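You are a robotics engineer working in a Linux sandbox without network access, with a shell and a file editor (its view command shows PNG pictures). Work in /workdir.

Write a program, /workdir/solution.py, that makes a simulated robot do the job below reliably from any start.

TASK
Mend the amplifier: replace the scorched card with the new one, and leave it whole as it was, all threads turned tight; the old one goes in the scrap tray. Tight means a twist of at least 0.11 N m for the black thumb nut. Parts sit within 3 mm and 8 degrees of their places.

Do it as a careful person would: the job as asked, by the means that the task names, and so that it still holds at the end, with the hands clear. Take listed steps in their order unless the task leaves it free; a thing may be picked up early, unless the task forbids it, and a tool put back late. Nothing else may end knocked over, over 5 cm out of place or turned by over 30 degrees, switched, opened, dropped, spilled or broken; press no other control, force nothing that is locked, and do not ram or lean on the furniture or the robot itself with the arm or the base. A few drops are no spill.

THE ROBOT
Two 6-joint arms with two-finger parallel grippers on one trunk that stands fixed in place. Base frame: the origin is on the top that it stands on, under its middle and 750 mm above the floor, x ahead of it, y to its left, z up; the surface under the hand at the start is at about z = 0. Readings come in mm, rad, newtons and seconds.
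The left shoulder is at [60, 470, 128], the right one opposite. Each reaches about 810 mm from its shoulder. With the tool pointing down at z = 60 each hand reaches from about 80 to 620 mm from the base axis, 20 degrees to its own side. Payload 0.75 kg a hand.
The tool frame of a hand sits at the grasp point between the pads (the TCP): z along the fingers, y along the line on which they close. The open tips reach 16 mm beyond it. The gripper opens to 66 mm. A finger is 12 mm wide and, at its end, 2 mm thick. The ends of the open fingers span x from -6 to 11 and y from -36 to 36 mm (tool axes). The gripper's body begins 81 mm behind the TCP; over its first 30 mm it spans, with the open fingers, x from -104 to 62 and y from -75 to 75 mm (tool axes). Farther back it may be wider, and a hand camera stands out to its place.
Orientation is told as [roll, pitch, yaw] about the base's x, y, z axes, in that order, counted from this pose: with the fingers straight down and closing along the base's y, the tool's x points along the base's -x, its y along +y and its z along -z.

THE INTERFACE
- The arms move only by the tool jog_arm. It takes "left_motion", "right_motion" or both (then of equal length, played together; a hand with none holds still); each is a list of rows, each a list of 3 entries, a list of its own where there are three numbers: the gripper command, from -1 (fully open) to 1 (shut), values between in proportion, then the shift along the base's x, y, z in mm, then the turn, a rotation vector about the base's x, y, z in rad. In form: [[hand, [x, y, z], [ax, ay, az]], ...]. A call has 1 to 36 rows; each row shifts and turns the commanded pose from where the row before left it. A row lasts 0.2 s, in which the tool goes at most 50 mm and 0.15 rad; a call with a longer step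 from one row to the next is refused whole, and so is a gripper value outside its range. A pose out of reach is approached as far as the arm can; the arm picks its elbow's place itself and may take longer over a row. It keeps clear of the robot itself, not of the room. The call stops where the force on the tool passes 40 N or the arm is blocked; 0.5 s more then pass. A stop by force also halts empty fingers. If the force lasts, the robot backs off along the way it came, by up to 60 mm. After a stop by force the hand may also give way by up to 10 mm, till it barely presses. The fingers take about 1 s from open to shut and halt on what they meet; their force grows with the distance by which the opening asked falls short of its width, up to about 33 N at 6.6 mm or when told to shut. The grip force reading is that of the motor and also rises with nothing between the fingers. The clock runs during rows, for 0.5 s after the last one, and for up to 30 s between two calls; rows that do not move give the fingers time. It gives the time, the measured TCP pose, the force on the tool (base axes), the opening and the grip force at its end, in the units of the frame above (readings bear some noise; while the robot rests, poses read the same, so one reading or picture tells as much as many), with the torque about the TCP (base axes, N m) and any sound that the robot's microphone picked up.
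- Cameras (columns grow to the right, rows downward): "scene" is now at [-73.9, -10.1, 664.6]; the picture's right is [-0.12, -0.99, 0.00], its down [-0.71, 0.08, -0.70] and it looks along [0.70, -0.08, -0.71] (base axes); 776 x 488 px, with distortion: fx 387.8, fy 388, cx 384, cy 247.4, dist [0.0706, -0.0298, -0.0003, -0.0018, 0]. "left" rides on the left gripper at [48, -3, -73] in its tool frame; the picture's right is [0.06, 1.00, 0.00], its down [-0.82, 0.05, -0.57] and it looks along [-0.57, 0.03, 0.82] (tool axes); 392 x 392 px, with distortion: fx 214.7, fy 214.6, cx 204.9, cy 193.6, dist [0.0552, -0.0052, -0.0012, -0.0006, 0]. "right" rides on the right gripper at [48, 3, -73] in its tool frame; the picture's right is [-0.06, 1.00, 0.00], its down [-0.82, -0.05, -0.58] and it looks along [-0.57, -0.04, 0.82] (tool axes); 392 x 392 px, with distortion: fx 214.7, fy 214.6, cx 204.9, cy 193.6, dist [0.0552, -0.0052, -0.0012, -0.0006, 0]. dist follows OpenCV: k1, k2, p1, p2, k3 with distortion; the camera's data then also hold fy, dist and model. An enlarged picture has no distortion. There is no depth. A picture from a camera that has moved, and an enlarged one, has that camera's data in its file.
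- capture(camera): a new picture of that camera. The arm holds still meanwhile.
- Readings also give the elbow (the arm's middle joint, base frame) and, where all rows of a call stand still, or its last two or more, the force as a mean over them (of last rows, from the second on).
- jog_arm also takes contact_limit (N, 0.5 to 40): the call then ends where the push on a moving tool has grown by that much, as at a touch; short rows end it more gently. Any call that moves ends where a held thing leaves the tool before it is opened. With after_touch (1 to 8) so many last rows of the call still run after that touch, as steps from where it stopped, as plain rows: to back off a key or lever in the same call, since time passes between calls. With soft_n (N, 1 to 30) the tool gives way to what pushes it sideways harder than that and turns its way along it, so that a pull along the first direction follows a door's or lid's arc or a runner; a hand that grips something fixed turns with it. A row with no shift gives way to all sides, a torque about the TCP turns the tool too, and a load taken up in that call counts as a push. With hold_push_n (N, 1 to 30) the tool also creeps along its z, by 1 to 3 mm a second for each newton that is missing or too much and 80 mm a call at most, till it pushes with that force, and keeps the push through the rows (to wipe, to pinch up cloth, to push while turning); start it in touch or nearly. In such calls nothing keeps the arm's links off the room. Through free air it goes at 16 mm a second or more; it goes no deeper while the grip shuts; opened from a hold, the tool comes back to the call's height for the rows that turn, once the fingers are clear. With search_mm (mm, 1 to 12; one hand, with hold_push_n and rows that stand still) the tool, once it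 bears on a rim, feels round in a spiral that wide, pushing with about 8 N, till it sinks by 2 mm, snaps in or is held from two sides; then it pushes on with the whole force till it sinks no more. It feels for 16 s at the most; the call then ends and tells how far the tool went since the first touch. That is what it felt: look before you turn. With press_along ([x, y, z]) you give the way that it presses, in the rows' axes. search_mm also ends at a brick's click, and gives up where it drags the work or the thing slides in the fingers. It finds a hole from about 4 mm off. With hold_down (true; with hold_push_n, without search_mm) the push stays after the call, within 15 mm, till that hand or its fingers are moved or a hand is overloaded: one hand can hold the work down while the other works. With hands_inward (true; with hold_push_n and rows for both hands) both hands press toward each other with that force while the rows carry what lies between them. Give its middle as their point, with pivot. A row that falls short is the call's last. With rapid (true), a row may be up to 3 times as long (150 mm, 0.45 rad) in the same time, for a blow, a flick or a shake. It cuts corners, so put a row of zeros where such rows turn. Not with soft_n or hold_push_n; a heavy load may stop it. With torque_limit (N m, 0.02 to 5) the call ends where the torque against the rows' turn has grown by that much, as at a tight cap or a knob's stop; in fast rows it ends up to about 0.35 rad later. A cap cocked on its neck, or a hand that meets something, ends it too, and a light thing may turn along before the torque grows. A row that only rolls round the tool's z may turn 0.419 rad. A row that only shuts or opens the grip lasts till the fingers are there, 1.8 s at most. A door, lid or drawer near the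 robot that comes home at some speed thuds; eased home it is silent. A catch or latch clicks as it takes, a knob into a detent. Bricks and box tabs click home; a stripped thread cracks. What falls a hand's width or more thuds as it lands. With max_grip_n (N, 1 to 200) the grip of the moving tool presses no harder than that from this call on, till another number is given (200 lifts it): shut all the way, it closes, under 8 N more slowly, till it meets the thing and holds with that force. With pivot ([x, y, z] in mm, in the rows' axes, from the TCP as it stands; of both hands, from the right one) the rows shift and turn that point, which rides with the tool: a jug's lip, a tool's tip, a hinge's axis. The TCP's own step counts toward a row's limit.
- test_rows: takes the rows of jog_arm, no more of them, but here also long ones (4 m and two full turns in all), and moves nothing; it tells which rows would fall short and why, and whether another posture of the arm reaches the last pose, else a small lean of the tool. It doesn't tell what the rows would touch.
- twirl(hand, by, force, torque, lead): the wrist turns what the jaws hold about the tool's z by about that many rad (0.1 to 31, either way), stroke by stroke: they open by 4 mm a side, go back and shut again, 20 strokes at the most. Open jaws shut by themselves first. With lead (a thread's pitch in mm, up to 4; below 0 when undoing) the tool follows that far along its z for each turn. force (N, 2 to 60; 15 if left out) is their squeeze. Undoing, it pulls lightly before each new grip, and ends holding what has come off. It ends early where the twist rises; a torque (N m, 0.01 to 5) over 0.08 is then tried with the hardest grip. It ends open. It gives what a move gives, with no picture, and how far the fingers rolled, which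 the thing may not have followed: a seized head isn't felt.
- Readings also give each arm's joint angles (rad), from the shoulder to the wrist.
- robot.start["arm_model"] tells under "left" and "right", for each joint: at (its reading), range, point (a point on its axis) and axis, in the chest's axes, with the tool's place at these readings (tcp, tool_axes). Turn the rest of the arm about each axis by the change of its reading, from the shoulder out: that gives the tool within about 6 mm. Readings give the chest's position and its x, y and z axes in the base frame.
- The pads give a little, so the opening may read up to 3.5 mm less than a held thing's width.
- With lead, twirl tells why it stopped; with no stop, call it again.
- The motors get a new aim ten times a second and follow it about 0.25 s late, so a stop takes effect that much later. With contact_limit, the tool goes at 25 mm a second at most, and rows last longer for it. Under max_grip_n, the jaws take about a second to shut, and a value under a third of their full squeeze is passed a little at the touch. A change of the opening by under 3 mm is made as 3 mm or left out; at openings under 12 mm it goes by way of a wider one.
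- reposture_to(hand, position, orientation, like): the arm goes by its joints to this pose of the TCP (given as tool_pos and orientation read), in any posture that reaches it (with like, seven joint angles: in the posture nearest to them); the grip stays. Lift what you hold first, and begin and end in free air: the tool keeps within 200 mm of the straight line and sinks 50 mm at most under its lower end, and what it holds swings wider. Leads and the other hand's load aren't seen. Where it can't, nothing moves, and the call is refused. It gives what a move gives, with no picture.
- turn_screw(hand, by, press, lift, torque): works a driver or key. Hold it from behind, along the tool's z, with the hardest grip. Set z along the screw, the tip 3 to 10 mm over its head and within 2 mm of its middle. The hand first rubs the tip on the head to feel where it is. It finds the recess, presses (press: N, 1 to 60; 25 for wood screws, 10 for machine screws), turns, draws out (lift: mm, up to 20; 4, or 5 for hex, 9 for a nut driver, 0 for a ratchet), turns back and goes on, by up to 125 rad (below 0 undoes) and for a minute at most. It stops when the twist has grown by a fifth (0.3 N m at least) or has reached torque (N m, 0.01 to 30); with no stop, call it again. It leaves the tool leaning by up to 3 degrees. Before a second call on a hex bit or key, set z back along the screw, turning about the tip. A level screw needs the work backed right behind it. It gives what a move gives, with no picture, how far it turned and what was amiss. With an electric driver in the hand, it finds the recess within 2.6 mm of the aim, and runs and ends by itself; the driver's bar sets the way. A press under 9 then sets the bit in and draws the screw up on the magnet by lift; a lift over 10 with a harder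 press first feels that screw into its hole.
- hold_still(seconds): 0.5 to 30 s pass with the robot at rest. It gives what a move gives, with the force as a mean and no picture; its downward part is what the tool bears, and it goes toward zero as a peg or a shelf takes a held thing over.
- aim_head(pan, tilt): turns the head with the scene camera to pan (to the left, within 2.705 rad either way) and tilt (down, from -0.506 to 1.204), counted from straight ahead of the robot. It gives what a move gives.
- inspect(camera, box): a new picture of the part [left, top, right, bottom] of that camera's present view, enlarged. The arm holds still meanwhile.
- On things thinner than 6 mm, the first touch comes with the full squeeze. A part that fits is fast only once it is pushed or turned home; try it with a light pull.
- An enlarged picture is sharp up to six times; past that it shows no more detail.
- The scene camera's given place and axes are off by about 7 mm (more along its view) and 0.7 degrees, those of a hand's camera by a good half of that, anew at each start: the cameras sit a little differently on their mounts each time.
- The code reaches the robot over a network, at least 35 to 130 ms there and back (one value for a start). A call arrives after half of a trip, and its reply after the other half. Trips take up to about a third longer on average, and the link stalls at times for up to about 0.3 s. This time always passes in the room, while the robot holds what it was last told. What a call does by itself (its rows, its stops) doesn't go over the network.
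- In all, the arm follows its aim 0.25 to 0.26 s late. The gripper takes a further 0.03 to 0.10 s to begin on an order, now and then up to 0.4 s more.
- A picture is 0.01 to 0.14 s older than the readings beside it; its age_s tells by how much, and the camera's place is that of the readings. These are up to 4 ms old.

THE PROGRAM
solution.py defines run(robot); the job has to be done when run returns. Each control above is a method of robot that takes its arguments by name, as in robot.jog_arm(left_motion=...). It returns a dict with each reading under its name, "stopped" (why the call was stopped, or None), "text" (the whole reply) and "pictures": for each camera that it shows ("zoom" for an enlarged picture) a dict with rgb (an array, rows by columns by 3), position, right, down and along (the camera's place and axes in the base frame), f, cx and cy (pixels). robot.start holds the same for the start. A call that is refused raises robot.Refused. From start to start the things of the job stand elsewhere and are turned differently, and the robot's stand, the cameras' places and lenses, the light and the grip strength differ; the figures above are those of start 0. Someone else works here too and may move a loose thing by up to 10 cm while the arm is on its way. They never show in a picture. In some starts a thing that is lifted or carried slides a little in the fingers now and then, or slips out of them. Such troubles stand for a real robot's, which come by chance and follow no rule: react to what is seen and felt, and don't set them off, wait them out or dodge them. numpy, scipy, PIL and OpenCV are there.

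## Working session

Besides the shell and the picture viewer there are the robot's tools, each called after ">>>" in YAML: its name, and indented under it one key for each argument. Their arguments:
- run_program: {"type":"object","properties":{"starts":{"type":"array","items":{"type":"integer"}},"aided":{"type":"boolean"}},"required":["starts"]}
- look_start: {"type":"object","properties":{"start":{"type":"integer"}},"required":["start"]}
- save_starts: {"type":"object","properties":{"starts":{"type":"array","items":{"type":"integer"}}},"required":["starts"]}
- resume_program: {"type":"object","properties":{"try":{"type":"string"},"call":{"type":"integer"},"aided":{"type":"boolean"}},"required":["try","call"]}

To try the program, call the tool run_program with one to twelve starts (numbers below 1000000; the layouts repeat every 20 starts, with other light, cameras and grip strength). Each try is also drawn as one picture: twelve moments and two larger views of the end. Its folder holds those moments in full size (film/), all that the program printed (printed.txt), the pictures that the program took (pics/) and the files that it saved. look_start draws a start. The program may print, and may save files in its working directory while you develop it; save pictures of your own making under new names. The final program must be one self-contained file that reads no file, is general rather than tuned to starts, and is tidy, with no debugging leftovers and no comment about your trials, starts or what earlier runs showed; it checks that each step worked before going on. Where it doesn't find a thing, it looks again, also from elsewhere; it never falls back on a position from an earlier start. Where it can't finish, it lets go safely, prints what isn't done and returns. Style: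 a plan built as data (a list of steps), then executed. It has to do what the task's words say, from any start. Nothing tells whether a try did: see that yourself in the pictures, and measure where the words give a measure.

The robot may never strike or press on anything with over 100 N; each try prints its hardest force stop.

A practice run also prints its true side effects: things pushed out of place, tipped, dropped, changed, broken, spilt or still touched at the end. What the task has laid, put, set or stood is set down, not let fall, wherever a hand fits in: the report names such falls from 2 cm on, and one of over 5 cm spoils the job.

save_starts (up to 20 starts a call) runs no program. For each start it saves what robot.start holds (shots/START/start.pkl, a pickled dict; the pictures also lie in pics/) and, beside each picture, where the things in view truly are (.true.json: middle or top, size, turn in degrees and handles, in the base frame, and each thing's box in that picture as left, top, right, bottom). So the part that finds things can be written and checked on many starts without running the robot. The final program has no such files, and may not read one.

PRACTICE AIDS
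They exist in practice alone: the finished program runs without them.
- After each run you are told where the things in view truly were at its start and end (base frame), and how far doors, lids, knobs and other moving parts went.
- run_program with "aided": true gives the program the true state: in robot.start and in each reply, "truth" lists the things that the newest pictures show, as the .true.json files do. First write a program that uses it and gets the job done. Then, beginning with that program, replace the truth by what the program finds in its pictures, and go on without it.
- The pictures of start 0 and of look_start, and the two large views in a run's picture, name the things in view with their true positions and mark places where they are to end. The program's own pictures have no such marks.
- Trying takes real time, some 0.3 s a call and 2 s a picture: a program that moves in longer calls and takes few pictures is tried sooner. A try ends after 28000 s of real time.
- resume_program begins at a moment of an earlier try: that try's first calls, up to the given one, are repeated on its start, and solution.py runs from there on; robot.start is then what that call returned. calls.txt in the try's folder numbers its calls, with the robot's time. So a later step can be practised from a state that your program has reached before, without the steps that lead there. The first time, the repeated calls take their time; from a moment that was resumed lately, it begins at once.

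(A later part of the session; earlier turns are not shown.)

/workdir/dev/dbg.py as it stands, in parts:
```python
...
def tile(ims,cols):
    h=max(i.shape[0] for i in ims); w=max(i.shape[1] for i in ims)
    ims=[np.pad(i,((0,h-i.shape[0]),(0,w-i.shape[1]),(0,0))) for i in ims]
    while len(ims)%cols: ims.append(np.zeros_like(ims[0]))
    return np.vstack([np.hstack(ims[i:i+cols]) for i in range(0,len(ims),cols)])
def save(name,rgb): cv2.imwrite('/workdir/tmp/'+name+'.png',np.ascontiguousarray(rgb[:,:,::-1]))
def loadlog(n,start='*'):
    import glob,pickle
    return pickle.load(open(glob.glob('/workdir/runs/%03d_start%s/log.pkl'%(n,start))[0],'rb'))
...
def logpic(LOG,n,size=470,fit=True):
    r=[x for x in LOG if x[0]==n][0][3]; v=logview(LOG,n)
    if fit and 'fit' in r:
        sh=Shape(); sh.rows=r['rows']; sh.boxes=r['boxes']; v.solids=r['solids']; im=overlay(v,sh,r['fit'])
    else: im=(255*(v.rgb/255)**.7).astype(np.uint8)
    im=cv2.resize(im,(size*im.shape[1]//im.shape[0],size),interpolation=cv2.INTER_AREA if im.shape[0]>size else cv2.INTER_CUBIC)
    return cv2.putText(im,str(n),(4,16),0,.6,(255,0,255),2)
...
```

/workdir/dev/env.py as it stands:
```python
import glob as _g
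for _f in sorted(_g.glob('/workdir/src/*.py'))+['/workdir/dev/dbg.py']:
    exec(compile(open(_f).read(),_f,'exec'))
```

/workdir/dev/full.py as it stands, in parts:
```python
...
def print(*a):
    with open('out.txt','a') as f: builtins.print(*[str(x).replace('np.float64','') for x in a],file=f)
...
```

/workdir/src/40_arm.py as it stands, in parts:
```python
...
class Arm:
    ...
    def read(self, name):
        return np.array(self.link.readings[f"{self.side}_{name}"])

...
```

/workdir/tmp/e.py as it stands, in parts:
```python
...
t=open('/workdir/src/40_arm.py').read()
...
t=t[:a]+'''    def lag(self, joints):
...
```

```bash
cd /workdir; cat runs/019_start1/out.txt | cut -c1-210
```

```text
== 0 find the amplifier | call 0 t 0 real 0
5   recognise blue 397/0.83 [(array([342.6,  75.5,  -0.9]), 0)] near [340.   0.   0.]
8   calibrate 101 0.93 [ 1.4  2.4  3.1  0.1  0.1 -0.1]
10   fix 207 0.79 [-6.1 -8.   3.2 -1.7  2.   2.2]
14   calibrate 98 0.89 [-3.   2.6  3.6 -0.2  0.1  0.1]
16   fix 229 0.80 [ -4.1 -11.    0.5  -0.2   1.7  -1. ]
== 1 undo the front left nut | call 17 t 24 real 44
20   fix 154 0.77 [ 0.6  0.2 -0.8  0.1 -0.6  0.2]
22   fix 142 0.78 [ 0.3 -0.2  0.5 -0.2 -0.   0.1]
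24   settle 0.3 l [290.4 156.6  84.5] q6 2.90 gap 36.1 F [ 1.5 -0.5  2.9]
25   grip l [289.8 156.6  84.3] q6 2.90 gap 20.5 F [-2.1  1.8  0.1] est [290.9 156.1  66. ] true [289. 151.  73.] y-90 t0
33   move to z 94.9 l [290.8 155.7  96.4] q6 -2.94 gap 20.9 F [ 1.6 -1.9 -4.2] est [291.1 155.6  77.5] true [290. 150.  84.] y86 t1
34   move to z 106.4 l [290.6 156.2 107.6] q6 -2.94 gap 20.9 F [ 0.8  0.3 -4.3] est [290.9 156.1  88.7] true [290. 150.  96.] y86 t1
== 2 put the front left nut aside | call 34 t 87 real 221
37   move to z 19.9 l [226.6 104.9  24.4] q6 -1.17 gap 20.9 F [-2.2  1.3 12.9] est [226.4 104.6   5.5] true [225. 100.  12.] y-28 t1
40   put_aside:front left nut 17 0.56 [-0.3  0.4  0.8  0.   0.  -0. ]
== 3 undo the rear left nut | call 40 t 95 real 238
43   fix 116 0.83 [ 0.  -0.8  0.4  0.1  0.6 -0.2]
45   fix 93 0.80 [-0.2 -0.3  0.  -0.1 -0.1  0.1]
47   settle 0.5 l [391.8 157.8  85.1] q6 2.91 gap 35.9 F [0.5 0.3 3.3]
48   grip l [390.8 158.3  85.2] q6 2.91 gap 20.9 F [-5.1  4.2  0.7] est [392.9 157.   66. ] true [391. 151.  73.] y-90 t0
56   move to z 96.3 l [393.1 157.6  97.9] q6 -2.94 gap 20.9 F [ 0.7  0.1 -5.8] est [393.8 157.3  77.6] true [391. 151.  85.] y87 t1
57   move to z 107.9 l [393.4 157.4 109.6] q6 -2.94 gap 20.9 F [ 0.9  0.1 -5.1] est [394.2 157.   89.3] true [392. 151.  96.] y87 t1
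== 4 put the rear left nut aside | call 57 t 157 real 404
58   not plain [226.4 104.5   5. ]
60   move to z 21.3 l [226.5 164.2  25.5] q6 -1.09 gap 20.9 F [-1.1  0.6 14.8] est [225.9 163.8   5.2] true [225. 158.  12.] y-37 t0
63   put_aside:rear left nut 17 0.56 [ 0.7  0.7  0.5  0.  -0.   0. ]
== 5 undo the front right nut | call 63 t 165 real 424
67   fix 145 0.74 [ 0.2  0.3 -0.1 -0.1 -0.2 -0.1]
69   fix 142 0.75 [ 0.5  0.2 -0.4 -0.  -0.1 -0. ]
73   settle 1.3 r [292.6  -6.   84.6] q6 2.91 gap 36.1 F [ 4.8  8.2 -1.9]
74   grip r [291.9  -5.5  85. ] q6 2.91 gap 20.2 F [ 0.5  2.3 -0.7] est [292.3  -5.9  66. ] true [289. -11.  73.] y-90 t0
82   move to z 95.1 r [291.9  -6.2  95.3] q6 -2.93 gap 20.9 F [-0.1 -0.1 -5.9] est [292.8  -6.3  76.2] true [289. -11.  83.] y79 t1
83   move to z 105.3 r [291.9  -6.  105.3] q6 -2.93 gap 20.9 F [-0.1 -0.5 -5.8] est [292.8  -6.1  86.2] true [290. -11.  93.] y79 t1
== 6 put the front right nut aside | call 83 t 233 real 599
86   move to z 20.1 r [225.7  43.8  24. ] q6 1.25 gap 20.9 F [ 2.   8.  11.4] est [225.3  44.5   4.9] true [221.  39.  12.] y-152 t1
89   put_aside:front right nut 17 0.55 [-0.3 -0.4  0.8  0.   0.  -0. ]
== 7 undo the rear right nut | call 89 t 242 real 620
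92   fix 121 0.87 [-1.4 -0.1  0.9 -0.1  0.6  0.3]
94   fix 104 0.84 [-0.3 -0.   0.1  0.3  0.2  0. ]
97   settle 1.0 r [393.8  -5.8  86.1] q6 2.92 gap 35.9 F [ -7.6 -11.3  -5.2]
98   grip r [393.9  -5.5  86.2] q6 2.92 gap 20.9 F [3.3 4.1 1.8] est [394.3  -5.   66. ] true [391. -11.  73.] y-90 t0
106   move to z 99.6 r [393.9  -5.1  98.8] q6 -2.92 gap 20.2 F [-6.3 -9.7 -5.3] est [394.6  -4.6  75.2] true [391. -11.  82.] y56 t2
107   move to z 108.8 r [393.5  -5.5 105.2] q6 -2.92 gap 20.2 F [-10.3 -15.1  -4.1] est [394.2  -5.   81.6] true [390. -11.  88.] y56 t2
== 8 put the rear right nut aside | call 107 t 304 real 801
108   not plain [226.9  44.5   5. ]
110   move to z 24.6 r [226.5 -15.3  28.4] q6 1.18 gap 20.2 F [ 0.6  2.9 11. ] est [225.6 -15.4   4.8] true [222. -20.  12.] y-164 t2
113   put_aside:rear right nut 17 0.55 [ 0.3 -0.2  0.3  0.   0.   0. ]
== 9 lift off the lid | call 113 t 313 real 823
117   fix 183 0.91 [-1.8  1.5  0.6  0.3  0.1 -0.2]
119   fix 132 0.89 [ 0.3 -0.3 -0.1  0.  -0.   0.1]
121   settle 0.4 l [345.4  75.6  88.3] q6 -0.98 gap 35.9 F [ 1.4 -3.   1.2]
122   grip l [345.5  75.7  88.3] q6 -0.99 gap 13.4 F [-0.7  0.3 -0.9] est [342.6  75.5  63. ] true [340.  70.  76.] y-90 t0
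123   move to z 107.3 l [345.4  76.3 103.9] q6 -0.99 gap 13.4 F [ 1.4 -1.  -8.1] est [342.4  76.3  78.6] true [340.  70.  91.] y-90 t0
== 10 put the lid aside | call 123 t 328 real 849
126   move to z 21.3 l [105.  243.7  25.2] q6 -1.40 gap 13.4 F [-0.1  3.1 20.5] est [102.2 243.6  -0.1] true [101. 239.  13.] y-91 t0
129   put_aside:lid 152 0.94 [-0.4  0.6  0.1  0.5 -0.   0. ]
== 11 lift off the retainer bar | call 129 t 336 real 866
133   fix 303 0.73 [ 0.8 -0.1 -0.8 -0.2 -1.  -0.3]
135   fix 247 0.68 [ 0.4 -0.1  0.2 -0.2  0.2 -0.1]
142   settle 1.2 r [343.1  45.9  69.7] q6 2.53 gap 36.3 F [6.2 8.4 2.7]
143   grip r [343.   45.6  69.6] q6 2.53 gap 12.1 F [ 0.6 -0.7  0.4] est [342.9  47.5  51. ] true [339.  42.  57.] y-90 t0
144   move to z 86.6 r [342.   44.8  85.9] q6 2.53 gap 12.1 F [ 0.4 -0.7 -5.7] est [341.8  46.7  67.3] true [338.  41.  73.] y-90 t0
== 12 put the retainer bar aside | call 144 t 359 real 902
147   move to z 19.6 r [ 285.  -114.9   24.4] q6 2.26 gap 12.1 F [-0.3  0.1 11.5] est [ 285.  -112.8    5.8] true [ 282. -119.   11.] y-90 t0
150   put_aside:bar 116 0.88 [-0.2  0.1  1.1  0.5  0.1 -0.2]
== 13 pull out the scorched card | call 150 t 367 real 916
153   fix 286 0.86 [-0.1  0.2 -0.4  0.4 -0.2  0.1]
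155   fix 195 0.80 [ 0.5 -0.  -0.1 -0.3  0.1 -0.1]
159   settle 0.7 r [342.8  44.8  50.7] q6 2.52 gap 44.0 F [-1.8 -3.2 -2.5]
160   grip r [342.9  45.3  51. ] q6 2.52 gap 16.9 F [2.4 2.7 0. ] est [342.9  47.5  12. ] true [339.  42.  31.] y-90 t0
161   push 3 amp [([334.0, 70.0, 40.0], 0)] r [342.8  45.2  50.9] q6 2.53 gap 16.9 F [ 3.6  4.3 -7.5] est [342.8  47.4  11.9] true [339.  42.  31.] y-90 t0
162   push 5 amp [([334.0, 70.0, 40.0], 0)] r [342.8  45.2  51. ] q6 2.53 gap 16.9 F [ 1.4  1.8 -9.2] est [342.8  47.4  12. ] true [339.  42.  31.] y-90 t0
163   push 7 amp [([334.0, 70.0, 40.0], 0)] r [342.8  45.2  51. ] q6 2.53 gap 16.9 F [  3.7   3.5 -10.3] est [342.7  47.4  12. ] true [339.  42.  31.] y-90 t0
164   push 9 amp [([334.0, 70.0, 40.0], 0)] r [342.9  45.2  51.3] q6 2.53 gap 16.9 F [ 2.9  2.4 -9.7] est [342.8  47.4  12.3] true [339.  42.  31.] y-90 t0
165   push 11 amp [([334.0, 70.0, 40.0], 0)] r [342.9  45.3  51.4] q6 2.53 gap 16.9 F [  3.1   4.4 -10.9] est [342.8  47.6  12.4] true [340.  42.  32.] y-90 t0
166   push 13 amp [([335.0, 71.0, 40.0], 0)] r [343.7  46.5  52. ] q6 2.53 gap 16.9 F [  4.7   5.3 -11.2] est [343.7  49.   13. ] true [340.  43.  32.] y-90 t1
167   push 15 amp [([335.0, 71.0, 40.0], 0)] r [343.7  46.7  52.4] q6 2.53 gap 16.9 F [  1.2   0.1 -14.1] est [343.7  49.3  13.4] true [340.  43.  33.] y-90 t1
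168   push 17 amp [([335.0, 72.0, 40.0], 0)] r [343.9  47.   52.7] q6 2.53 gap 16.9 F [  5.5   8.3 -13.8] est [343.9  49.7  13.7] true [341.  44.  33.] y-90 t1
169   push 19 amp [([335.0, 72.0, 40.0], 0)] r [344.2  47.4  54.2] q6 2.53 gap 16.9 F [ -2.5  -6.9 -17.4] est [344.2  50.2  15.2] true [341.  44.  34.] y-90 t1
170 SOUND pop
170   push 21 amp [([336.0, 73.0, 40.0], 0)] r [348.6  57.1  87.3] q6 2.53 gap 16.9 F [-0.2 -0.1 -5.1] est [349.9  62.7  48.7] true [346.  55.  68.] y-91 t5
171   fix 173 0.81 [ 1.5  3.6 -0.1  0.1  0.   0.4]
172   move to z 96.0 r [343.1  44.1  95.7] q6 2.55 gap 16.9 F [ -8.9 -15.3  -3.3] est [343.   46.3  56.7] true [341.  44.  76.] y-90 t0
== 14 put the scorched card in the scrap tray | call 172 t 390 real 977
174   recognise red 132/0.87 [(array([ 395.2, -194.2,    5.6]), 0)] near [ 364.3 -114.3    4. ]
176   recognise red 92/0.91 [(array([ 389.8, -194.1,    6.9]), 0)] near [ 395.2 -194.2    5.6]
178   move to z 44.0 r [ 390.6 -193.4   49.4] q6 1.94 gap 16.9 F [-0.2 -0.1  9.8] est [ 391.  -190.6   10.5] true [ 390. -195.   28.] y-89 t1
== 15 plug in the new card | call 182 t 408 real 1018
185   recognise striped 167/0.79 64/0.31 60/0.29 58/0.28 [(array([328.3, 271.6,   5.1]), -135)] near [361.  265.7   4. ]
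187   recognise striped 155/0.74 14/0.08 11/0.05 [(array([330.6, 270.8,   5.1]), -134)] near [328.3 271.6   5.1]
189   hold:lying card 145 0.76 [-0.2  0.1 -0.5  0.3  1.4  0.3]
191   hold:lying card 130 0.75 [ 0.2  0.1 -0.1 -0.2  0.1  0.1]
194   settle 0.6 l [328.3 268.   32. ] q6 1.65 gap 51.5 F [-4.3  3.5  1.2]
195   grip l [327.8 267.9  32.1] q6 1.65 gap 30.8 F [-3.1  1.9  0.9] est [331.  271.    4.6] true [322. 261.  14.] y135 t90
196   move to z 58.1 l [328.  267.7  57.7] q6 1.65 gap 30.8 F [ 0.9  0.1 -6.3] est [331.2 270.7  30.2] true [323. 261.  40.] y135 t90
197   gauge:lying card 111 0.85 [ 0.1 -0.2 -0.1  0.2  0.2  0.2]
199   gauge:lying card 106 0.81 [-0.1  0.  -0.2  0.2  0.   0. ]
202   hand_over:new card 146 0.81 [-2.6  4.8  4.6  0.7 -1.3  1.1]
204   hand_over:new card 153 0.84 [-0.4 -0.6  0.1 -0.1 -0.5  0. ]
206   settle 0.6 r [198.6 -10.6 160.9] q6 0.29 gap 44.0 F [-0.2  1.  -1. ]
207   grip r [198.4 -11.1 160.8] q6 0.29 gap 16.9 F [-2.4 -2.   0.3] est [196.1  17.6 133.8] true [195.   0. 144.] y0 t46
210   gauge:new card 109 0.70 [ 0.2 -0.5  0.7  0.5 -0.6  0.1]
213   fix 198 0.86 [-0.2  0.1  0.4 -0.1 -0.   0.1]
215   fix 147 0.79 [ 0.6 -0.1  0.1  0.   0.1 -0.1]
216   gauge:new card 115 0.74 [-0.  -0.1 -0.5 -1.4  0.4  0.1]
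218   fix 130 0.79 [-0.2 -0.4  0.1 -0.  -0.1 -0.1]
219   settle 1.5 r [342.4  46.2  61.5] q6 2.51 gap 16.9 F [10.  15.7  0.7] est [342.3  47.5  22.2] true [340.  45.  41.] y-90 t0
220   move to z 52.3 r [343.   45.8  52.6] q6 2.50 gap 16.9 F [-6.1 -7.8  3.4] est [342.8  47.1  13.3] true [341.  45.  32.] y-90 t0
221   push -6 amp [([336.0, 73.0, 40.0], 0)] r [343.2  45.8  52.5] q6 2.50 gap 16.9 F [-0.3 -0.2  9.2] est [343.1  47.1  13.2] true [341.  45.  32.] y-89 t0
222   push -9 amp [([336.0, 73.0, 40.0], 0)] r [343.2  45.7  52.4] q6 2.50 gap 16.9 F [-4.5 -5.1  9. ] est [343.1  46.9  13.1] true [341.  45.  32.] y-89 t0
223   push -12 amp [([336.0, 73.0, 40.0], 0)] r [343.2  45.7  52.4] q6 2.50 gap 16.9 F [ 0.4  3.2 13.9] est [343.2  46.9  13.1] true [341.  45.  32.] y-89 t0
224   push -15 amp [([336.0, 73.0, 40.0], 0)] r [343.3  45.8  52.4] q6 2.50 gap 16.9 F [-3.4 -4.4 12.6] est [343.2  46.9  13. ] true [341.  45.  32.] y-89 t0
225   push -18 amp [([336.0, 73.0, 40.0], 0)] r [343.3  45.7  52.4] q6 2.50 gap 16.9 F [-0.3  1.5 14.1] est [343.3  46.8  13. ] true [341.  45.  32.] y-89 t0
226   push -21 amp [([336.0, 73.0, 40.0], 0)] r [343.3  45.7  52.4] q6 2.50 gap 16.9 F [ 1.8  4.9 19. ] est [343.3  46.7  13. ] true [341.  45.  32.] y-89 t0
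227   push -24 amp [([336.0, 73.0, 40.0], 0)] r [343.2  45.7  52.3] q6 2.50 gap 16.9 F [ 0.4  3.7 18.5] est [343.3  46.6  12.9] true [341.  45.  32.] y-89 t0
228   push -27 amp [([336.0, 73.0, 40.0], 0)] r [343.2  45.7  52.3] q6 2.50 gap 16.9 F [ 0.6  3.6 20.2] est [343.4  46.5  12.9] true [341.  45.  32.] y-89 t0
229 SOUND snap
229   push -30 amp [([336.0, 73.0, 40.0], 0)] r [343.3  45.7  51.5] q6 2.50 gap 16.9 F [-0.4  1.  18.5] est [343.6  46.3  12.1] true [341.  45.  31.] y-89 t0
232   check_seat:new card 150 0.82 [ 0.  -0.2  0.6  0.4 -0.2  0.8]
== 16 put the retainer bar on | call 232 t 473 real 1172
235   recognise yellow 107/0.82 107/0.81 [(array([ 282. , -115.1,    7.1]), 0)] near [ 283.1 -115.8    5.7]
237   hold:bar 119 0.90 [ 0.9 -0.9  0.1  0.4  0.1 -0.2]
239   hold:bar 118 0.90 [ 0.2 -0.2  0.   0.2  0.  -0. ]
240   settle 1.7 r [ 284.3 -118.8   25.1] q6 2.25 gap 35.9 F [1.1 2.3 3.8]
241   grip r [ 284.6 -119.1   24.9] q6 2.25 gap 11.9 F [1.5 0.8 0.2] est [ 283.2 -116.1    7.1] true [ 283. -119.   11.] y-90 t0
242   move to z 50.9 r [ 284.  -119.6   49. ] q6 2.29 gap 11.9 F [-0.3 -0.7 -6.1] est [ 282.5 -116.6   31.2] true [ 283. -120.   35.] y-90 t0
243   gauge:bar 90 0.85 [ 1.3 -0.2 -0.3  0.1  0.1 -0.4]
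245   fix 171 0.84 [-0.9  0.4 -0.4  0.1 -0.   0.1]
247   fix 140 0.77 [ 0.7 -0.1  0.4 -0.2  0.  -0.1]
248   gauge:bar 82 0.79 [-0.1 -0.   0.2  0.   0.1 -0.1]
250   settle 1.9 r [343.7  44.9  80.1] q6 2.53 gap 11.9 F [-2.8 -5.3  0.7] est [343.5  47.4  62.3] true [342.  46.  67.] y-90 t1
251   move to z 70.9 r [343.4  44.8  76.1] q6 2.53 gap 11.9 F [ 0.4 -1.2  9.4] est [343.2  47.4  58.3] true [342.  46.  62.] y-90 t0
252   move to z 81.1 r [343.3  45.9  80.6] q6 2.52 gap 11.9 F [-0.4  0.6 -5.3] est [343.   48.5  62.8] true [341.  47.  67.] y-90 t0
257   settle 1.4 r [343.9  45.   79.6] q6 2.53 gap 11.9 F [ 1.2 -0.1 -1.2] est [343.7  47.5  61.8] true [342.  46.  66.] y-90 t0
258   move to z 70.9 r [344.1  45.2  76.4] q6 2.52 gap 11.9 F [-6.3 -9.   6.5] est [343.9  47.8  58.6] true [342.  46.  63.] y-90 t0
259   move to z 81.4 r [344.3  46.2  83.7] q6 2.52 gap 11.9 F [-1.6 -2.8 -5.5] est [344.1  48.8  65.9] true [342.  47.  70.] y-89 t0
260   settle 1.6 r [342.   45.5  80.1] q6 2.54 gap 11.9 F [ 9.5 12.9 -1.9] est [341.8  48.   62.3] true [340.  46.  67.] y-90 t0
261   move to z 70.9 r [342.5  45.3  76.2] q6 2.53 gap 11.9 F [1.3 1.1 7.9] est [342.3  47.9  58.4] true [340.  46.  63.] y-90 t0
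262   move to z 81.2 r [342.7  45.7  81.4] q6 2.53 gap 11.9 F [ 1.   1.6 -5.2] est [342.5  48.3  63.6] true [341.  47.  68.] y-90 t0
266   settle 1.8 r [343.   46.9  80.5] q6 2.53 gap 11.9 F [4.8 8.  2.5] est [342.7  49.4  62.7] true [341.  48.  67.] y-90 t0
267   move to z 70.9 r [343.4  46.3  76.9] q6 2.53 gap 11.9 F [ 2.9  4.2 12.8] est [343.1  48.8  59.1] true [341.  47.  63.] y-90 t0
268   move to z 81.9 r [344.2  47.4  81.7] q6 2.52 gap 11.9 F [ 0.2  0.3 -5.5] est [344.   50.   63.9] true [342.  48.  68.] y-90 t0
274   settle 1.6 r [342.9  43.1  79.8] q6 2.53 gap 11.9 F [-3.9 -8.1 -1.8] est [342.7  45.5  62. ] true [341.  44.  66.] y-90 t1
275   move to z 70.9 r [343.4  43.9  71. ] q6 2.53 gap 11.9 F [0.9 2.1 3.4] est [343.2  46.4  53.2] true [341.  45.  57.] y-90 t0
276   move to z 64.9 r [343.7  44.4  69.6] q6 2.52 gap 11.9 F [ 4.7  6.3 11.5] est [343.6  47.   51.8] true [342.  45.  57.] y-90 t0
279   check_seat:bar 110 0.84 [ 0.1  0.2  0.9  0.3  0.1 -0.4]
== 17 put the lid on | call 279 t 524 real 1289
282   fix 365 0.70 [ 1.4  3.5  0.1  0.1 -0.1  0.1]
284   fix 299 0.66 [ 0.1  0.   0.  -0.1  0.1  0. ]
287   recognise blue  [] near [100.8 240.2  -0.2]
289   recognise blue 38/0.10 [] near [361.  265.7   4. ]
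290   recognise blue 81/0.22 [] near [532.1 137.2   4. ]
291   recognise blue  [] near [359.1 475.7   4. ]
292   recognise blue 363/0.98 [(array([101.9, 242.5,  -2.1]), 0)] near [141.2 243.8   4. ]
294   recognise blue  [] near [101.9 242.5  -2.1]
296   recognise blue  [] near [363.5 -24.3   4. ]
297   recognise blue 10/0.03 [] near [143.5 -26.2   4. ]
298   recognise blue 38/0.10 [] near [530.  377.2   4. ]
300   recognise blue  [] near [472.2 126.7   4. ]
302   recognise blue  [] near [473.2   6.7   4. ]
304   recognise blue  [] near [420.9 276.2   4. ]
306   recognise blue  [] near [271.  264.9   4. ]
308   recognise blue  [] near [339.7 415.5   4. ]
310   recognise blue  [] near [202.3 114.3   4. ]
312   recognise blue  [] near [203.4 -15.7   4. ]
314   recognise blue 300/0.91 [(array([ 98.8, 243.3,   0.5]), 0)] near [101.2 243.4   4. ]
316   recognise blue 63/0.31 [] near [ 98.8 243.3   0.5]
Trouble while trying to put the lid on: the lid is nowhere to be seen
318   move to z 155.4 l [ 99.9 244.2 154.4] q6 -1.40 gap 35.9 F [-1.3 -0.2 -4.3]
319   move to z 154.4 l [ 99.6 244.1 154.8] q6 -1.40 gap 35.9 F [-1.4 -1.3  0.4]
323   move to z 211.5 r [ 225.4 -448.   211.1] q6 0.11 gap 35.9 F [-2.4 -1.4 -5.1]
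324   move to z 211.1 r [ 225.5 -448.   211. ] q6 0.11 gap 35.9 F [-2.1 -2.1 -1. ]
326   recognise blue 159/0.22 135/0.19 59/0.09 [] near [342.6  75.5   0. ]
328   fix 342 0.68 [ 0.  -0.  -0.1 -0.  -0.2 -0. ]
330   fix 280 0.65 [ 0.2 -0.3  0.3  0.1  0.1  0.1]
333   recognise blue  [] near [100.8 240.6  -0.3]
335   recognise blue 41/0.11 [] near [361.  265.7   4. ]
336   recognise blue 81/0.22 [] near [532.1 137.2   4. ]
337   recognise blue  [] near [359.1 475.7   4. ]
338   recognise blue 362/0.97 [(array([101.9, 242.5,  -2. ]), 0)] near [141.2 243.8   4. ]
340   recognise blue  [] near [101.9 242.5  -2. ]
342   recognise blue  [] near [363.5 -24.3   4. ]
343   recognise blue 10/0.03 [] near [143.5 -26.2   4. ]
344   recognise blue 38/0.10 [] near [530.  377.2   4. ]
346   recognise blue  [] near [472.2 126.7   4. ]
348   recognise blue  [] near [473.2   6.7   4. ]
350   recognise blue  [] near [420.9 276.2   4. ]
352   recognise blue  [] near [271.  264.9   4. ]
354   recognise blue  [] near [339.7 415.5   4. ]
356   recognise blue  [] near [202.3 114.3   4. ]
358   recognise blue  [] near [203.4 -15.7   4. ]
360   recognise blue 302/0.91 [(array([ 98.3, 243.6,   0.4]), 0)] near [101.2 243.4   4. ]
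362   recognise blue 57/0.30 [] near [ 98.3 243.6   0.4]
Trouble while trying to put the lid on: the lid is nowhere to be seen
364   move to z 154.9 l [100.9 243.2 154.8] q6 -1.40 gap 35.9 F [ 2.1  0.5 -4.9]
365   move to z 154.8 l [100.7 243.  155. ] q6 -1.40 gap 35.9 F [-0.1  0.5  0.3]
369   move to z 214.4 r [ 229.7 -450.4  213.6] q6 0.10 gap 35.9 F [-4.6  0.2 -4.8]
370   move to z 213.6 r [ 230.1 -450.4  213.7] q6 0.10 gap 35.9 F [ 0.6 -0.3 -0.3]
372   recognise blue 160/0.22 136/0.19 70/0.10 [] near [342.6  75.5   0. ]
374   fix 352 0.70 [-0.3  0.4 -0.3 -0.1  0.  -0.1]
376   fix 274 0.65 [ 0.3 -0.2  0.2  0.  -0.   0.1]
379   recognise blue  [] near [100.7 240.2  -0.2]
381   recognise blue 38/0.10 [] near [361.  265.7   4. ]
382   recognise blue 81/0.22 [] near [532.1 137.2   4. ]
383   recognise blue  [] near [359.1 475.7   4. ]
384   recognise blue 362/0.97 [(array([101.9, 242.5,  -2.1]), 0)] near [141.2 243.8   4. ]
386   recognise blue  [] near [101.9 242.5  -2.1]
388   recognise blue  [] near [363.5 -24.3   4. ]
389   recognise blue 10/0.03 [] near [143.5 -26.2   4. ]
390   recognise blue 39/0.11 [] near [530.  377.2   4. ]
392   recognise blue  [] near [472.2 126.7   4. ]
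394   recognise blue  [] near [473.2   6.7   4. ]
396   recognise blue  [] near [420.9 276.2   4. ]
398   recognise blue  [] near [271.  264.9   4. ]
400   recognise blue  [] near [339.7 415.5   4. ]
402   recognise blue  [] near [202.3 114.3   4. ]
404   recognise blue  [] near [203.4 -15.7   4. ]
406   recognise blue 302/0.91 [(array([ 98.2, 243.6,   0.4]), 0)] near [101.2 243.4   4. ]
408   recognise blue 63/0.31 [] near [ 98.2 243.6   0.4]
Trouble while trying to put the lid on: the lid is nowhere to be seen
410   move to z 155.3 l [101.  243.4 155.2] q6 -1.40 gap 35.9 F [ 2.   0.1 -4.6]
411   move to z 155.2 l [100.7 243.2 155.3] q6 -1.40 gap 35.9 F [-2.1  0.9 -3.2]
415   move to z 214.8 r [ 229.5 -450.4  213.6] q6 0.11 gap 35.9 F [-2.6 -0.7 -5.3]
416   move to z 213.6 r [ 229.7 -450.4  213.6] q6 0.11 gap 35.9 F [-2.   0.3 -0.6]
418   recognise blue 134/0.19 120/0.17 65/0.10 [] near [342.6  75.5   0. ]
420   fix 355 0.71 [-0.2 -0.1 -0.   0.1 -0.  -0.1]
422   fix 275 0.64 [ 0.1 -0.  -0.  -0.1  0.1  0.1]
425   recognise blue  [] near [100.8 240.4  -0.1]
427   recognise blue 37/0.10 [] near [361.  265.7   4. ]
428   recognise blue 81/0.22 [] near [532.1 137.2   4. ]
429   recognise blue  [] near [359.1 475.7   4. ]
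430   recognise blue 363/0.98 [(array([101.9, 242.5,  -2.1]), 0)] near [141.2 243.8   4. ]
432   recognise blue  [] near [101.9 242.5  -2.1]
434   recognise blue  [] near [363.5 -24.3   4. ]
435   recognise blue 10/0.03 [] near [143.5 -26.2   4. ]
436   recognise blue 37/0.10 [] near [530.  377.2   4. ]
438   recognise blue  [] near [472.2 126.7   4. ]
440   recognise blue  [] near [473.2   6.7   4. ]
442   recognise blue  [] near [420.9 276.2   4. ]
444   recognise blue  [] near [271.  264.9   4. ]
446   recognise blue  [] near [339.7 415.5   4. ]
448   recognise blue  [] near [202.3 114.3   4. ]
450   recognise blue  [] near [203.4 -15.7   4. ]
452   recognise blue 298/0.90 [(array([ 98.8, 243.3,   0.5]), 0)] near [101.2 243.4   4. ]
454   recognise blue 61/0.31 [] near [ 98.8 243.3   0.5]
Trouble while trying to put the lid on: the lid is nowhere to be seen
GAVE UP
456   move to z 154.0 l [102.8 241.5 155.3] q6 -1.39 gap 35.9 F [ 1.4  0.7 -4.8]
457   move to z 155.3 l [102.4 241.6 155.5] q6 -1.39 gap 35.9 F [-0.7  3.  -2.6]
461   move to z 214.5 r [ 229.4 -450.3  213.8] q6 0.10 gap 35.9 F [-3.5  0.7 -4.3]
462   move to z 213.8 r [ 229.6 -450.3  213.8] q6 0.10 gap 35.9 F [-2.2  0.1 -1.9]
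464   recognise blue 158/0.22 135/0.19 63/0.09 [] near [342.6  75.5   0. ]
```

```bash
cd /workdir && sed -n '7,200p' runs/019_start15/out.txt | cut -c1-200 | grep -v "move to z 2[01][0-9]\|move to z 15" | head -90; for s in 0 9 16 5; do echo "--- $s"; grep -h "put_aside\|Trouble\|SOUND\|STOPPED" runs/019_start$s/out.txt | head -8 | cut -c1-150; done
```

```text
== 1 undo the front left nut | call 17 t 24 real 42
20   fix 155 0.80 [ 0.4 -0.8 -0.3  0.  -0.3  0.2]
22   fix 141 0.78 [ 0.3  0.3  0.2  0.  -0.1  0.2]
24   settle 1.5 l [294.3 103.4  85.8] q6 2.91 gap 36.0 F [ 2.1 -0.3  3.2]
25   grip l [294.  103.7  85.2] q6 2.92 gap 20.3 F [-2.   2.4  1.3] est [294.4 103.3  66. ] true [289. 101.  73.] y-90 t0
33   move to z 95.8 l [295.6 102.3  94.7] q6 -2.93 gap 20.6 F [ 0.7 -0.2 -5.2] est [295.2 103.   74.9] true [290. 100.  82.] y87 t0
34   move to z 104.7 l [296.2 100.9 102.9] q6 -2.93 gap 20.6 F [-0.6  0.  -6.1] est [295.8 101.7  83.1] true [291.  99.  90.] y87 t0
== 2 put the front left nut aside | call 34 t 88 real 216
37   move to z 20.8 l [229.7  52.3  25.3] q6 -1.19 gap 20.6 F [-0.7 -2.  12.6] est [230.5  52.3   5.5] true [224.  49.  12.] y-23 t1
40   put_aside:front left nut 16 0.52 [-0.7  0.   0.3 -0.  -0.   0. ]
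== 3 undo the rear left nut | call 40 t 96 real 234
43   fix 111 0.85 [ 0.2  0.   0.  -0.1  0.3 -0.6]
45   fix 91 0.80 [-0.1  0.2  0.3 -0.1 -0.1  0.1]
48   settle 1.9 l [394.9 103.5  83.8] q6 2.92 gap 35.7 F [-5.   7.2 -3.1]
49   grip l [395.7 103.3  84.1] q6 2.93 gap 20.6 F [ 3.6 -2.8  0.6] est [396.4 102.7  66. ] true [391. 101.  73.] y-90 t0
57   move to z 94.8 l [395.3 104.4  91.7] q6 -2.92 gap 20.8 F [ 0.3  0.4 -6. ] est [396.4 102.9  72.9] true [390. 102.  80.] y92 t0
58   move to z 96.8 l [394.8 104.8  94.8] q6 -2.92 gap 20.8 F [-0.7 -0.5 -6. ] est [395.9 103.3  76. ] true [390. 102.  83.] y92 t0
59   move to z 104.8 l [395.  105.1 102.6] q6 -2.92 gap 20.8 F [-0.5  0.6 -5.7] est [396.  103.7  83.8] true [390. 102.  91.] y92 t0
== 4 put the rear left nut aside | call 59 t 163 real 415
60   not plain [229.1  52.7   5. ]
62   move to z 19.8 l [231.4 112.5  24. ] q6 -1.10 gap 20.8 F [ 1.1 -0.5 13.4] est [229.5 112.2   5.2] true [225. 111.  12.] y-28 t1
65   put_aside:rear left nut 17 0.56 [ 0.2  0.6  0.6  0.  -0.  -0. ]
== 5 undo the front right nut | call 65 t 172 real 435
69   fix 143 0.75 [ 0.6  0.2 -0.5 -0.  -0.1  0.5]
71   fix 141 0.76 [-0.   0.4 -0.1  0.2 -0.1  0.2]
79   settle 1.1 r [293.4 -60.4  85.3] q6 2.91 gap 36.0 F [1.7 4.6 1. ]
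80   grip r [292.9 -60.8  85.2] q6 2.91 gap 20.5 F [-1.5 -2.4  0. ] est [293.5 -58.7  66. ] true [289. -61.  73.] y-90 t0
81 STOPPED stopped in row 3 (right hand): the held thing left the tool; the comma
Trouble while trying to undo the front right nut: stopped in row 3 (right hand): the held thing left the tool; the commanded pose is now the measured one
87   move to z 110.4 r [294.7 -61.1 109.4] q6 2.12 gap 35.8 F [ 0.6  0.1 -5.5]
91   recognise blue 367/0.86 [(array([344.6,  22.4,  -0.1]), 0)] near [345.  22.   0.]
94   fix 140 0.72 [-0.4 -0.3 -0.1 -0.2 -0.  -0.5]
96   fix 137 0.77 [ 0.3  0.   0.2  0.4 -0.1  0.1]
99   settle 0.8 r [294.3 -59.4  85.2] q6 2.92 gap 35.8 F [1.  1.8 0.6]
100   grip r [293.1 -59.4  85. ] q6 2.91 gap 20.5 F [-3.2 -3.6  0.6] est [293.8 -58.7  66. ] true [289. -61.  73.] y152 t0
101 STOPPED stopped in row 14 (right hand): the held thing left the tool; the comm
Trouble while trying to undo the front right nut: stopped in row 14 (right hand): the held thing left the tool; the commanded pose is now the measured one
107   move to z 113.9 r [299.8 -57.9 110.9] q6 -2.93 gap 36.0 F [-0.7  0.5 -5.2]
111   recognise blue 377/0.89 [(array([339.9,  15.4,  -0. ]), 1)] near [344.6  22.4   0. ]
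114   fix 148 0.76 [-0.3 -0.8 -0.2 -0.4  0.2 -0.2]
116   fix 128 0.75 [ 0.3  0.7  0.   0.3 -0.2  0.2]
118   settle 1.5 r [290.5 -66.9  85.3] q6 2.93 gap 36.0 F [-0.8  0.3  3. ]
119   grip r [289.3 -66.4  85.1] q6 2.92 gap 20.6 F [ 0.1 -0.5  2.9] est [289.8 -66.1  66. ] true [285. -69.  73.] y153 t0
120 STOPPED stopped in row 7 (right hand): the held thing left the tool; the comma
Trouble while trying to undo the front right nut: stopped in row 7 (right hand): the held thing left the tool; the commanded pose is now the measured one
126   move to z 110.3 r [282.6 -67.4 106.9] q6 0.42 gap 36.0 F [-0.2  0.1 -5.1]
130   recognise blue 372/0.87 [(array([345. ,  18.7,  -0.1]), 4)] near [339.9  15.4   0. ]
133   fix 148 0.73 [-0.4 -0.2  0.1 -0.2  0.  -0.1]
135   fix 139 0.77 [ 0.1  0.1 -0.3  0.2 -0.1  0.1]
138   settle 0.9 r [298.9 -66.6  84.1] q6 2.91 gap 36.0 F [3.9 5.8 2. ]
139   grip r [298.5 -67.1  84. ] q6 2.91 gap 20.6 F [1.4 0.2 1.3] est [299.3 -65.4  66. ] true [295. -68.  73.] y156 t0
140 STOPPED stopped in row 13 (right hand): the held thing left the tool; the comm
Trouble while trying to undo the front right nut: stopped in row 13 (right hand): the held thing left the tool; the commanded pose is now the measured one
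GAVE UP
146   move to z 110.6 r [314.1 -73.2 106. ] q6 -2.10 gap 36.0 F [ 0.   0.8 -5.1]
150   recognise blue 373/0.88 [(array([344.7,  18.7,  -0.1]), 3)] near [345.   18.7   0. ]
--- 0
41   put_aside:front left nut 16 0.49 [ 0.5  0.6 -0.4 -0.  -0.  -0. ]
Trouble while trying to put the front left nut aside: the front left nut isn't seen where it should be
Trouble while trying to put the front left nut aside: the front left nut isn't seen where it should be
Trouble while trying to put the front left nut aside: the front left nut isn't seen where it should be
Trouble while trying to put the front left nut aside: the front left nut isn't seen where it should be
--- 9
42   put_aside:front left nut 15 0.49 [ 1.2  1.   0.4  0.  -0.  -0. ]
Trouble while trying to put the front left nut aside: the front left nut isn't seen where it should be
Trouble while trying to put the front left nut aside: the front left nut isn't seen where it should be
Trouble while trying to put the front left nut aside: the front left nut isn't seen where it should be
Trouble while trying to put the front left nut aside: the front left nut isn't seen where it should be
--- 16
40   put_aside:front left nut 17 0.57 [ 0.9  1.   0.2 -0.  -0.   0. ]
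63   put_aside:rear left nut 15 0.50 [ 0.4  0.4 -0.  -0.  -0.  -0. ]
Trouble while trying to put the rear left nut aside: the rear left nut isn't seen where it should be
Trouble while trying to put the rear left nut aside: the rear left nut isn't seen where it should be
Trouble while trying to put the rear left nut aside: the rear left nut isn't seen where it should be
Trouble while trying to put the rear left nut aside: the rear left nut isn't seen where it should be
--- 5
40   put_aside:front left nut 17 0.55 [ 0.3  0.6  0.8 -0.  -0.   0. ]
63   put_aside:rear left nut 16 0.50 [ 1.4  1.  -0.  -0.  -0.   0. ]
88   put_aside:front right nut 15 0.49 [ 1.4  0.2 -0.2  0.  -0.   0. ]
Trouble while trying to put the front right nut aside: the front right nut isn't seen where it should be
Trouble while trying to put the front right nut aside: the front right nut isn't seen where it should be
Trouble while trying to put the front right nut aside: the front right nut isn't seen where it should be
Trouble while trying to put the front right nut aside: the front right nut isn't seen where it should be
```

```bash
cd /workdir && cat > tmp/v.py <<'EOF'
exec(open('/workdir/dev/env.py').read())
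ims=[]
for s in (1,0,9,16,5,15):
    st,LOG=loadlog(19,s)
    ns=[n for n,c,kw,r,rd in LOG if str(r.get('who','')).startswith('put_aside')][:2]
    for n in ns[-1:]: ims.append(logpic(LOG,n,400))
save('a',tile(ims,3))
EOF
python3 tmp/v.py
```

```text
(no output)
```

View /workdir/tmp/a.png

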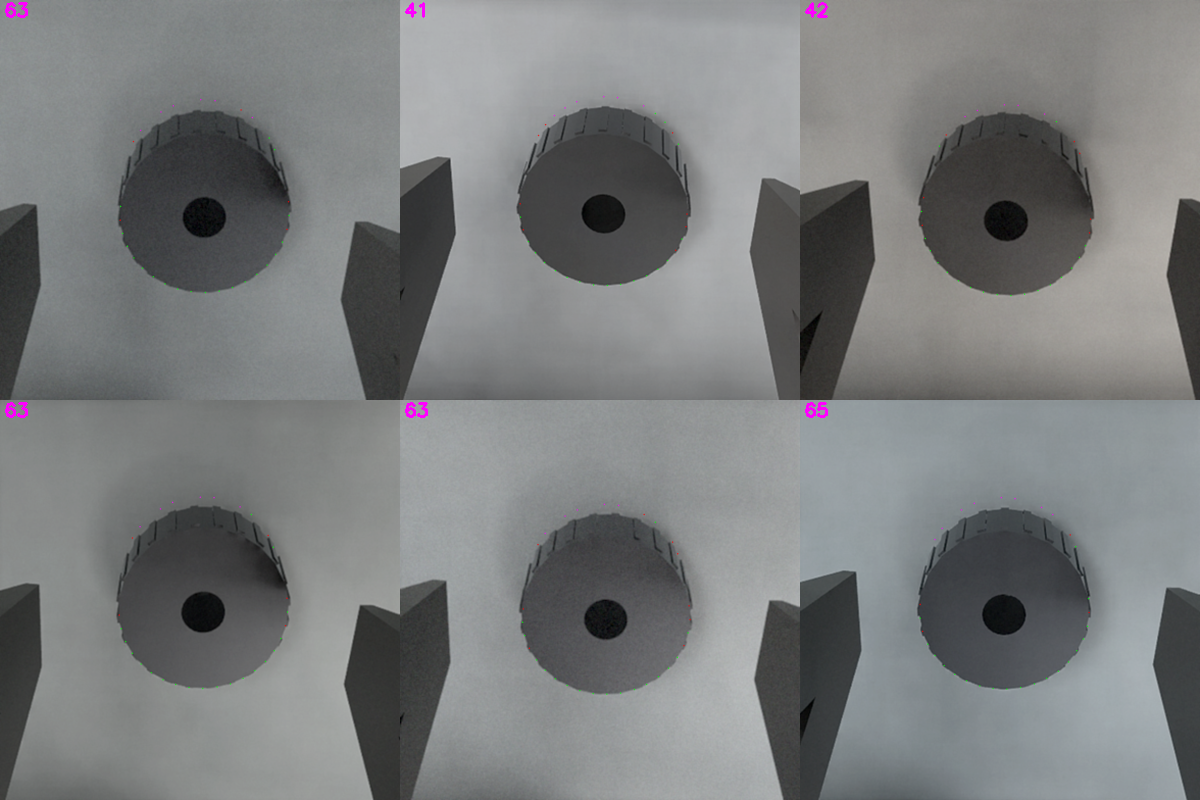

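```bash
cd /workdir && cat > tmp/v.py <<'EOF'
exec(open('/workdir/dev/env.py').read())
st,LOG=loadlog(19,15)
for n,c,kw,r,rd in LOG:
    if (78<=n<=88 or 99<=n<=102 or 119<=n<=121 or 139<=n<=141):
        T=[(t['centre'],t['yaw'],t['tilt']) for t in r.get('truth',[]) if ('nut' in t['name'] and t['centre'][1]<0 and t['centre'][0]<330) or 'bench' in t['name']]
        print(n,c,[k for k in kw],len(kw.get('right_motion',[])),rd['time_s'],rd['right_tool_pos'],np.round(rd['right_joint angles'][-1],2),rd['right_finger_gap'],rd['right_grip_force'],rd['right_moment'],T)
print([x for x in LOG if x[0]==81][0][3]['text'])
print([x for x in LOG if x[0]==101][0][3]['text'][:300])
for s in (1,0,9,16,5,15):
    st,LOG=loadlog(19,s)
    print(s,[(n,rd['left_grip_force'],rd['right_grip_force']) for n,c,kw,r,rd in LOG if max(rd['left_grip_force'],rd['right_grip_force'])>10][::9][:6])
EOF
python3 tmp/v.py; ls runs/019_start15 runs/019_start15/film
```

```text
78 jog_arm ['right_motion'] 2 191.2 [291.4, -60.0, 89.1] 2.92 36.0 0.1 [0.07, 0.0, 0.05] [([289.0, -61.0, 73.0], -90.0, 0), ([334.0, 20.0, 40.0], -90.0, 0)]
79 jog_arm ['right_motion'] 2 192.3 [289.9, -62.4, 87.7] 2.91 36.0 0.0 [-0.01, -0.06, -0.1] [([289.0, -61.0, 73.0], -90.0, 0), ([334.0, 20.0, 40.0], -90.0, 0)]
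80 jog_arm ['right_motion'] 2 193.5 [289.4, -62.8, 87.6] 2.91 20.5 32.6 [0.03, -0.27, -0.08] [([289.0, -61.0, 73.0], -90.0, 0), ([334.0, 20.0, 40.0], -90.0, 0)]
81 jog_arm ['right_motion'] 14 195.0 [291.6, -63.3, 87.6] 2.11 20.8 33.3 [0.16, -0.15, 0.24] [([289.0, -61.0, 73.0], 152.0, 0), ([334.0, 20.0, 40.0], -89.0, 0)]
82 jog_arm ['left_motion'] 0 196.0 [291.6, -63.3, 87.6] 2.11 20.8 33.2 [0.12, -0.07, 0.22] [([289.0, -61.0, 73.0], 152.0, 0), ([334.0, 20.0, 40.0], -89.0, 0)]
83 jog_arm ['left_motion'] 0 197.7 [291.6, -63.3, 87.6] 2.11 20.8 33.2 [0.18, -0.17, 0.18] [([289.0, -61.0, 73.0], 152.0, 0), ([334.0, 20.0, 40.0], -89.0, 0)]
84 jog_arm ['left_motion'] 0 198.8 [291.6, -63.3, 87.6] 2.11 20.8 33.4 [0.17, -0.16, 0.14] [([289.0, -61.0, 73.0], 152.0, 0), ([334.0, 20.0, 40.0], -89.0, 0)]
85 reposture_to ['hand', 'position', 'orientation', 'like'] 0 199.7 [291.6, -63.3, 87.6] 2.12 20.8 33.4 [0.16, -0.14, 0.18] [([289.0, -61.0, 73.0], 152.0, 0), ([334.0, 20.0, 40.0], -90.0, 0)]
86 jog_arm ['right_motion'] 2 200.9 [291.0, -62.7, 87.8] 2.12 35.8 0.1 [-0.13, 0.0, 0.09] [([289.0, -61.0, 73.0], 152.0, 0), ([334.0, 20.0, 40.0], -90.0, 0)]
87 jog_arm ['right_motion'] 5 202.6 [291.2, -63.1, 111.8] 2.12 35.8 0.1 [0.11, -0.02, 0.08] [([289.0, -61.0, 73.0], 152.0, 0), ([334.0, 20.0, 40.0], -90.0, 0)]
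88 jog_arm ['right_motion'] 4 204.1 [290.5, -62.8, 152.9] 2.12 35.8 0.1 [0.08, -0.08, 0.09] [([289.0, -61.0, 73.0], 152.0, 0), ([334.0, 20.0, 40.0], -90.0, 0)]
99 jog_arm ['right_motion'] 2 219.9 [290.6, -61.6, 87.8] 2.92 35.8 0.0 [0.05, -0.08, -0.06] [([289.0, -61.0, 73.0], 152.0, 0), ([334.0, 20.0, 40.0], -90.0, 0)]
100 jog_arm ['right_motion'] 2 221.2 [289.4, -61.6, 87.6] 2.91 20.5 32.9 [-0.08, -0.2, -0.06] [([289.0, -61.0, 73.0], 152.0, 0), ([334.0, 20.0, 40.0], -90.0, 0)]
101 jog_arm ['right_motion'] 14 225.4 [296.5, -58.2, 91.1] -2.93 0.0 25.4 [0.15, -0.11, -0.01] [([285.0, -69.0, 73.0], 153.0, 0), ([330.0, 13.0, 40.0], -89.0, 0)]
102 jog_arm ['left_motion'] 0 226.4 [296.5, -58.3, 91.3] -2.93 0.0 25.6 [0.16, -0.06, -0.02] [([285.0, -69.0, 73.0], 153.0, 0), ([330.0, 13.0, 40.0], -89.0, 0)]
119 jog_arm ['right_motion'] 2 251.8 [285.8, -68.4, 87.5] 2.92 20.6 32.6 [0.06, 0.12, 0.06] [([285.0, -69.0, 73.0], 153.0, 0), ([330.0, 13.0, 40.0], -89.0, 0)]
120 jog_arm ['right_motion'] 14 254.1 [279.3, -70.3, 87.7] 0.41 0.0 26.0 [-0.14, 0.08, 0.09] [([295.0, -68.0, 73.0], 156.0, 0), ([334.0, 16.0, 40.0], -86.0, 0)]
121 jog_arm ['left_motion'] 0 255.2 [279.3, -70.3, 87.6] 0.41 0.0 26.1 [-0.11, 0.06, 0.1] [([295.0, -68.0, 73.0], 156.0, 0), ([334.0, 16.0, 40.0], -86.0, 0)]
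139 jog_arm ['right_motion'] 2 280.1 [294.7, -69.1, 86.3] 2.91 20.6 33.1 [-0.08, 0.24, 0.08] [([295.0, -68.0, 73.0], 156.0, 0), ([334.0, 16.0, 40.0], -86.0, 0)]
140 jog_arm ['right_motion'] 14 283.6 [308.6, -76.4, 87.6] -2.1 0.0 25.8 [0.04, -0.1, 0.12] [([294.0, -68.0, 73.0], 156.0, 0), ([334.0, 16.0, 40.0], -86.0, 0)]
141 jog_arm ['left_motion'] 0 284.7 [308.7, -76.3, 87.7] -2.1 0.0 25.9 [0.04, -0.1, 0.1] [([294.0, -68.0, 73.0], 156.0, 0), ([334.0, 16.0, 40.0], -86.0, 0)]
time_s: 195.0
left_tool_pos: [221.8, 449.7, 190.2]
left_orientation: [-0.026, 0.049, 0.033]
left_force: [0.0, -0.7, -0.1]
left_moment: [0.04, 0.0, 0.08]
left_finger_gap: 35.8
left_grip_force: 0.1
left_joint angles: [0.086, -0.625, 0.0, 2.251, 0.033, 1.562, 0.117]
left_elbow: [-67.0, 480.9, 406.1]
right_tool_pos: [291.6, -63.3, 87.6]
right_orientation: [0.009, -0.014, -1.047]
right_force: [-3.9, -5.9, -0.2]
right_moment: [0.16, -0.15, 0.24]
right_finger_gap: 20.8
right_grip_force: 33.3
right_joint angles: [1.059, 0.436, 0.0, 1.429, -0.016, 1.276, 2.11]
right_elbow: [147.7, -312.0, 375.0]
right joints allow a turn about the tool's z of: [0.873, -5.061]
chest position: [0.1, 0.0, 128.1]
chest axes: [[1.0, 0.0, 0.0], [0.0, 1.0, 0.0], [0.0, 0.0, 1.0]]
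head pan, tilt: [0.0, 0.951]
stopped in row 3 (right hand): the held thing left the tool; the commanded pose is now the measured one
time_s: 225.4
left_tool_pos: [223.3, 448.3, 194.4]
left_orientation: [-0.03, 0.045, 0.037]
left_force: [1.2, -0.5, 1.5]
left_moment: [-0.05, 0.03, 0.03]
left_finger_gap: 35.8
left_grip_force: 0.1
left_joint angles: [0.087, -0.625, 0.0, 2.236, 0.035, 1.571, 0.124]
left_elbow: [-67.1, 481.1, 406.0]
ri
1 [(25, 29.0, 0.1), (34, 29.1, 0.1), (53, 29.0, 0.1), (75, 0.1, 29.2), (84, 0.1, 29.3), (104, 0.0, 28.9)]
0 [(26, 33.0, 0.1), (35, 33.0, 0.0)]
9 [(26, 31.8, 0.1), (35, 32.2, 0.1)]
16 [(25, 32.8, 0.1), (34, 32.8, 0.1), (53, 33.0, 0.2)]
5 [(25, 32.8, 0.1), (34, 33.2, 0.2), (53, 33.6, 0.0), (74, 0.0, 33.3), (83, 0.1, 32.9)]
15 [(25, 33.0, 0.0), (34, 32.9, 0.1), (54, 32.9, 0.1), (80, 0.1, 32.6), (103, 0.1, 25.3), (139, 0.1, 33.1)]
runs/019_start15:
calls.txt
film
film.png
log.pkl
out.txt
pics
printed.txt
solution.py
states.pkl

runs/019_start15/film:
00_0s.png
01_12s.png
02_36s.png
03_62s.png
04_86s.png
05_100s.png
06_128s.png
07_152s.png
08_172s.png
09_203s.png
10_254s.png
11_299s.png
```

```bash
cd /workdir && sed -n 76,84p runs/019_start15/calls.txt | cut -c1-250; cat > tmp/v.py <<'EOF'
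exec(open('/workdir/dev/env.py').read())
st,LOG=loadlog(19,15)
m=[x for x in LOG if x[0]==81][0][2]['right_motion']; print(m[0],len(m))
open('/workdir/dev/r1.py','w').write('''
import numpy as np
ROW=%r
def show(r):
    T=[(t['centre'],t['yaw'],t['tilt']) for t in r.get('truth',[]) if ('nut' in t['name'] and t['centre'][1]<0 and t['centre'][0]<330)]
    print(r['time_s'],r['right_tool_pos'],r['right_joint angles'][-1],r['right_finger_gap'],r['right_moment'],T,r['stopped'],r.get('heard'))
def run(robot):
    show(robot.start)
    show(robot.jog_arm(right_motion=[ROW]*14))
''' % m[0])
EOF
python3 tmp/v.py; cp dev/r1.py solution.py
```

```text
76 188.9 s jog_arm
77 190.1 s jog_arm
78 191.2 s jog_arm
79 192.3 s jog_arm
80 193.5 s jog_arm
81 195.0 s jog_arm
82 196.0 s jog_arm
83 197.7 s jog_arm
84 198.8 s jog_arm
[1.0, [0, 0, 0], [-0.01044894825208854, -0.007221321400803852, 0.4176640561915595]] 14
```

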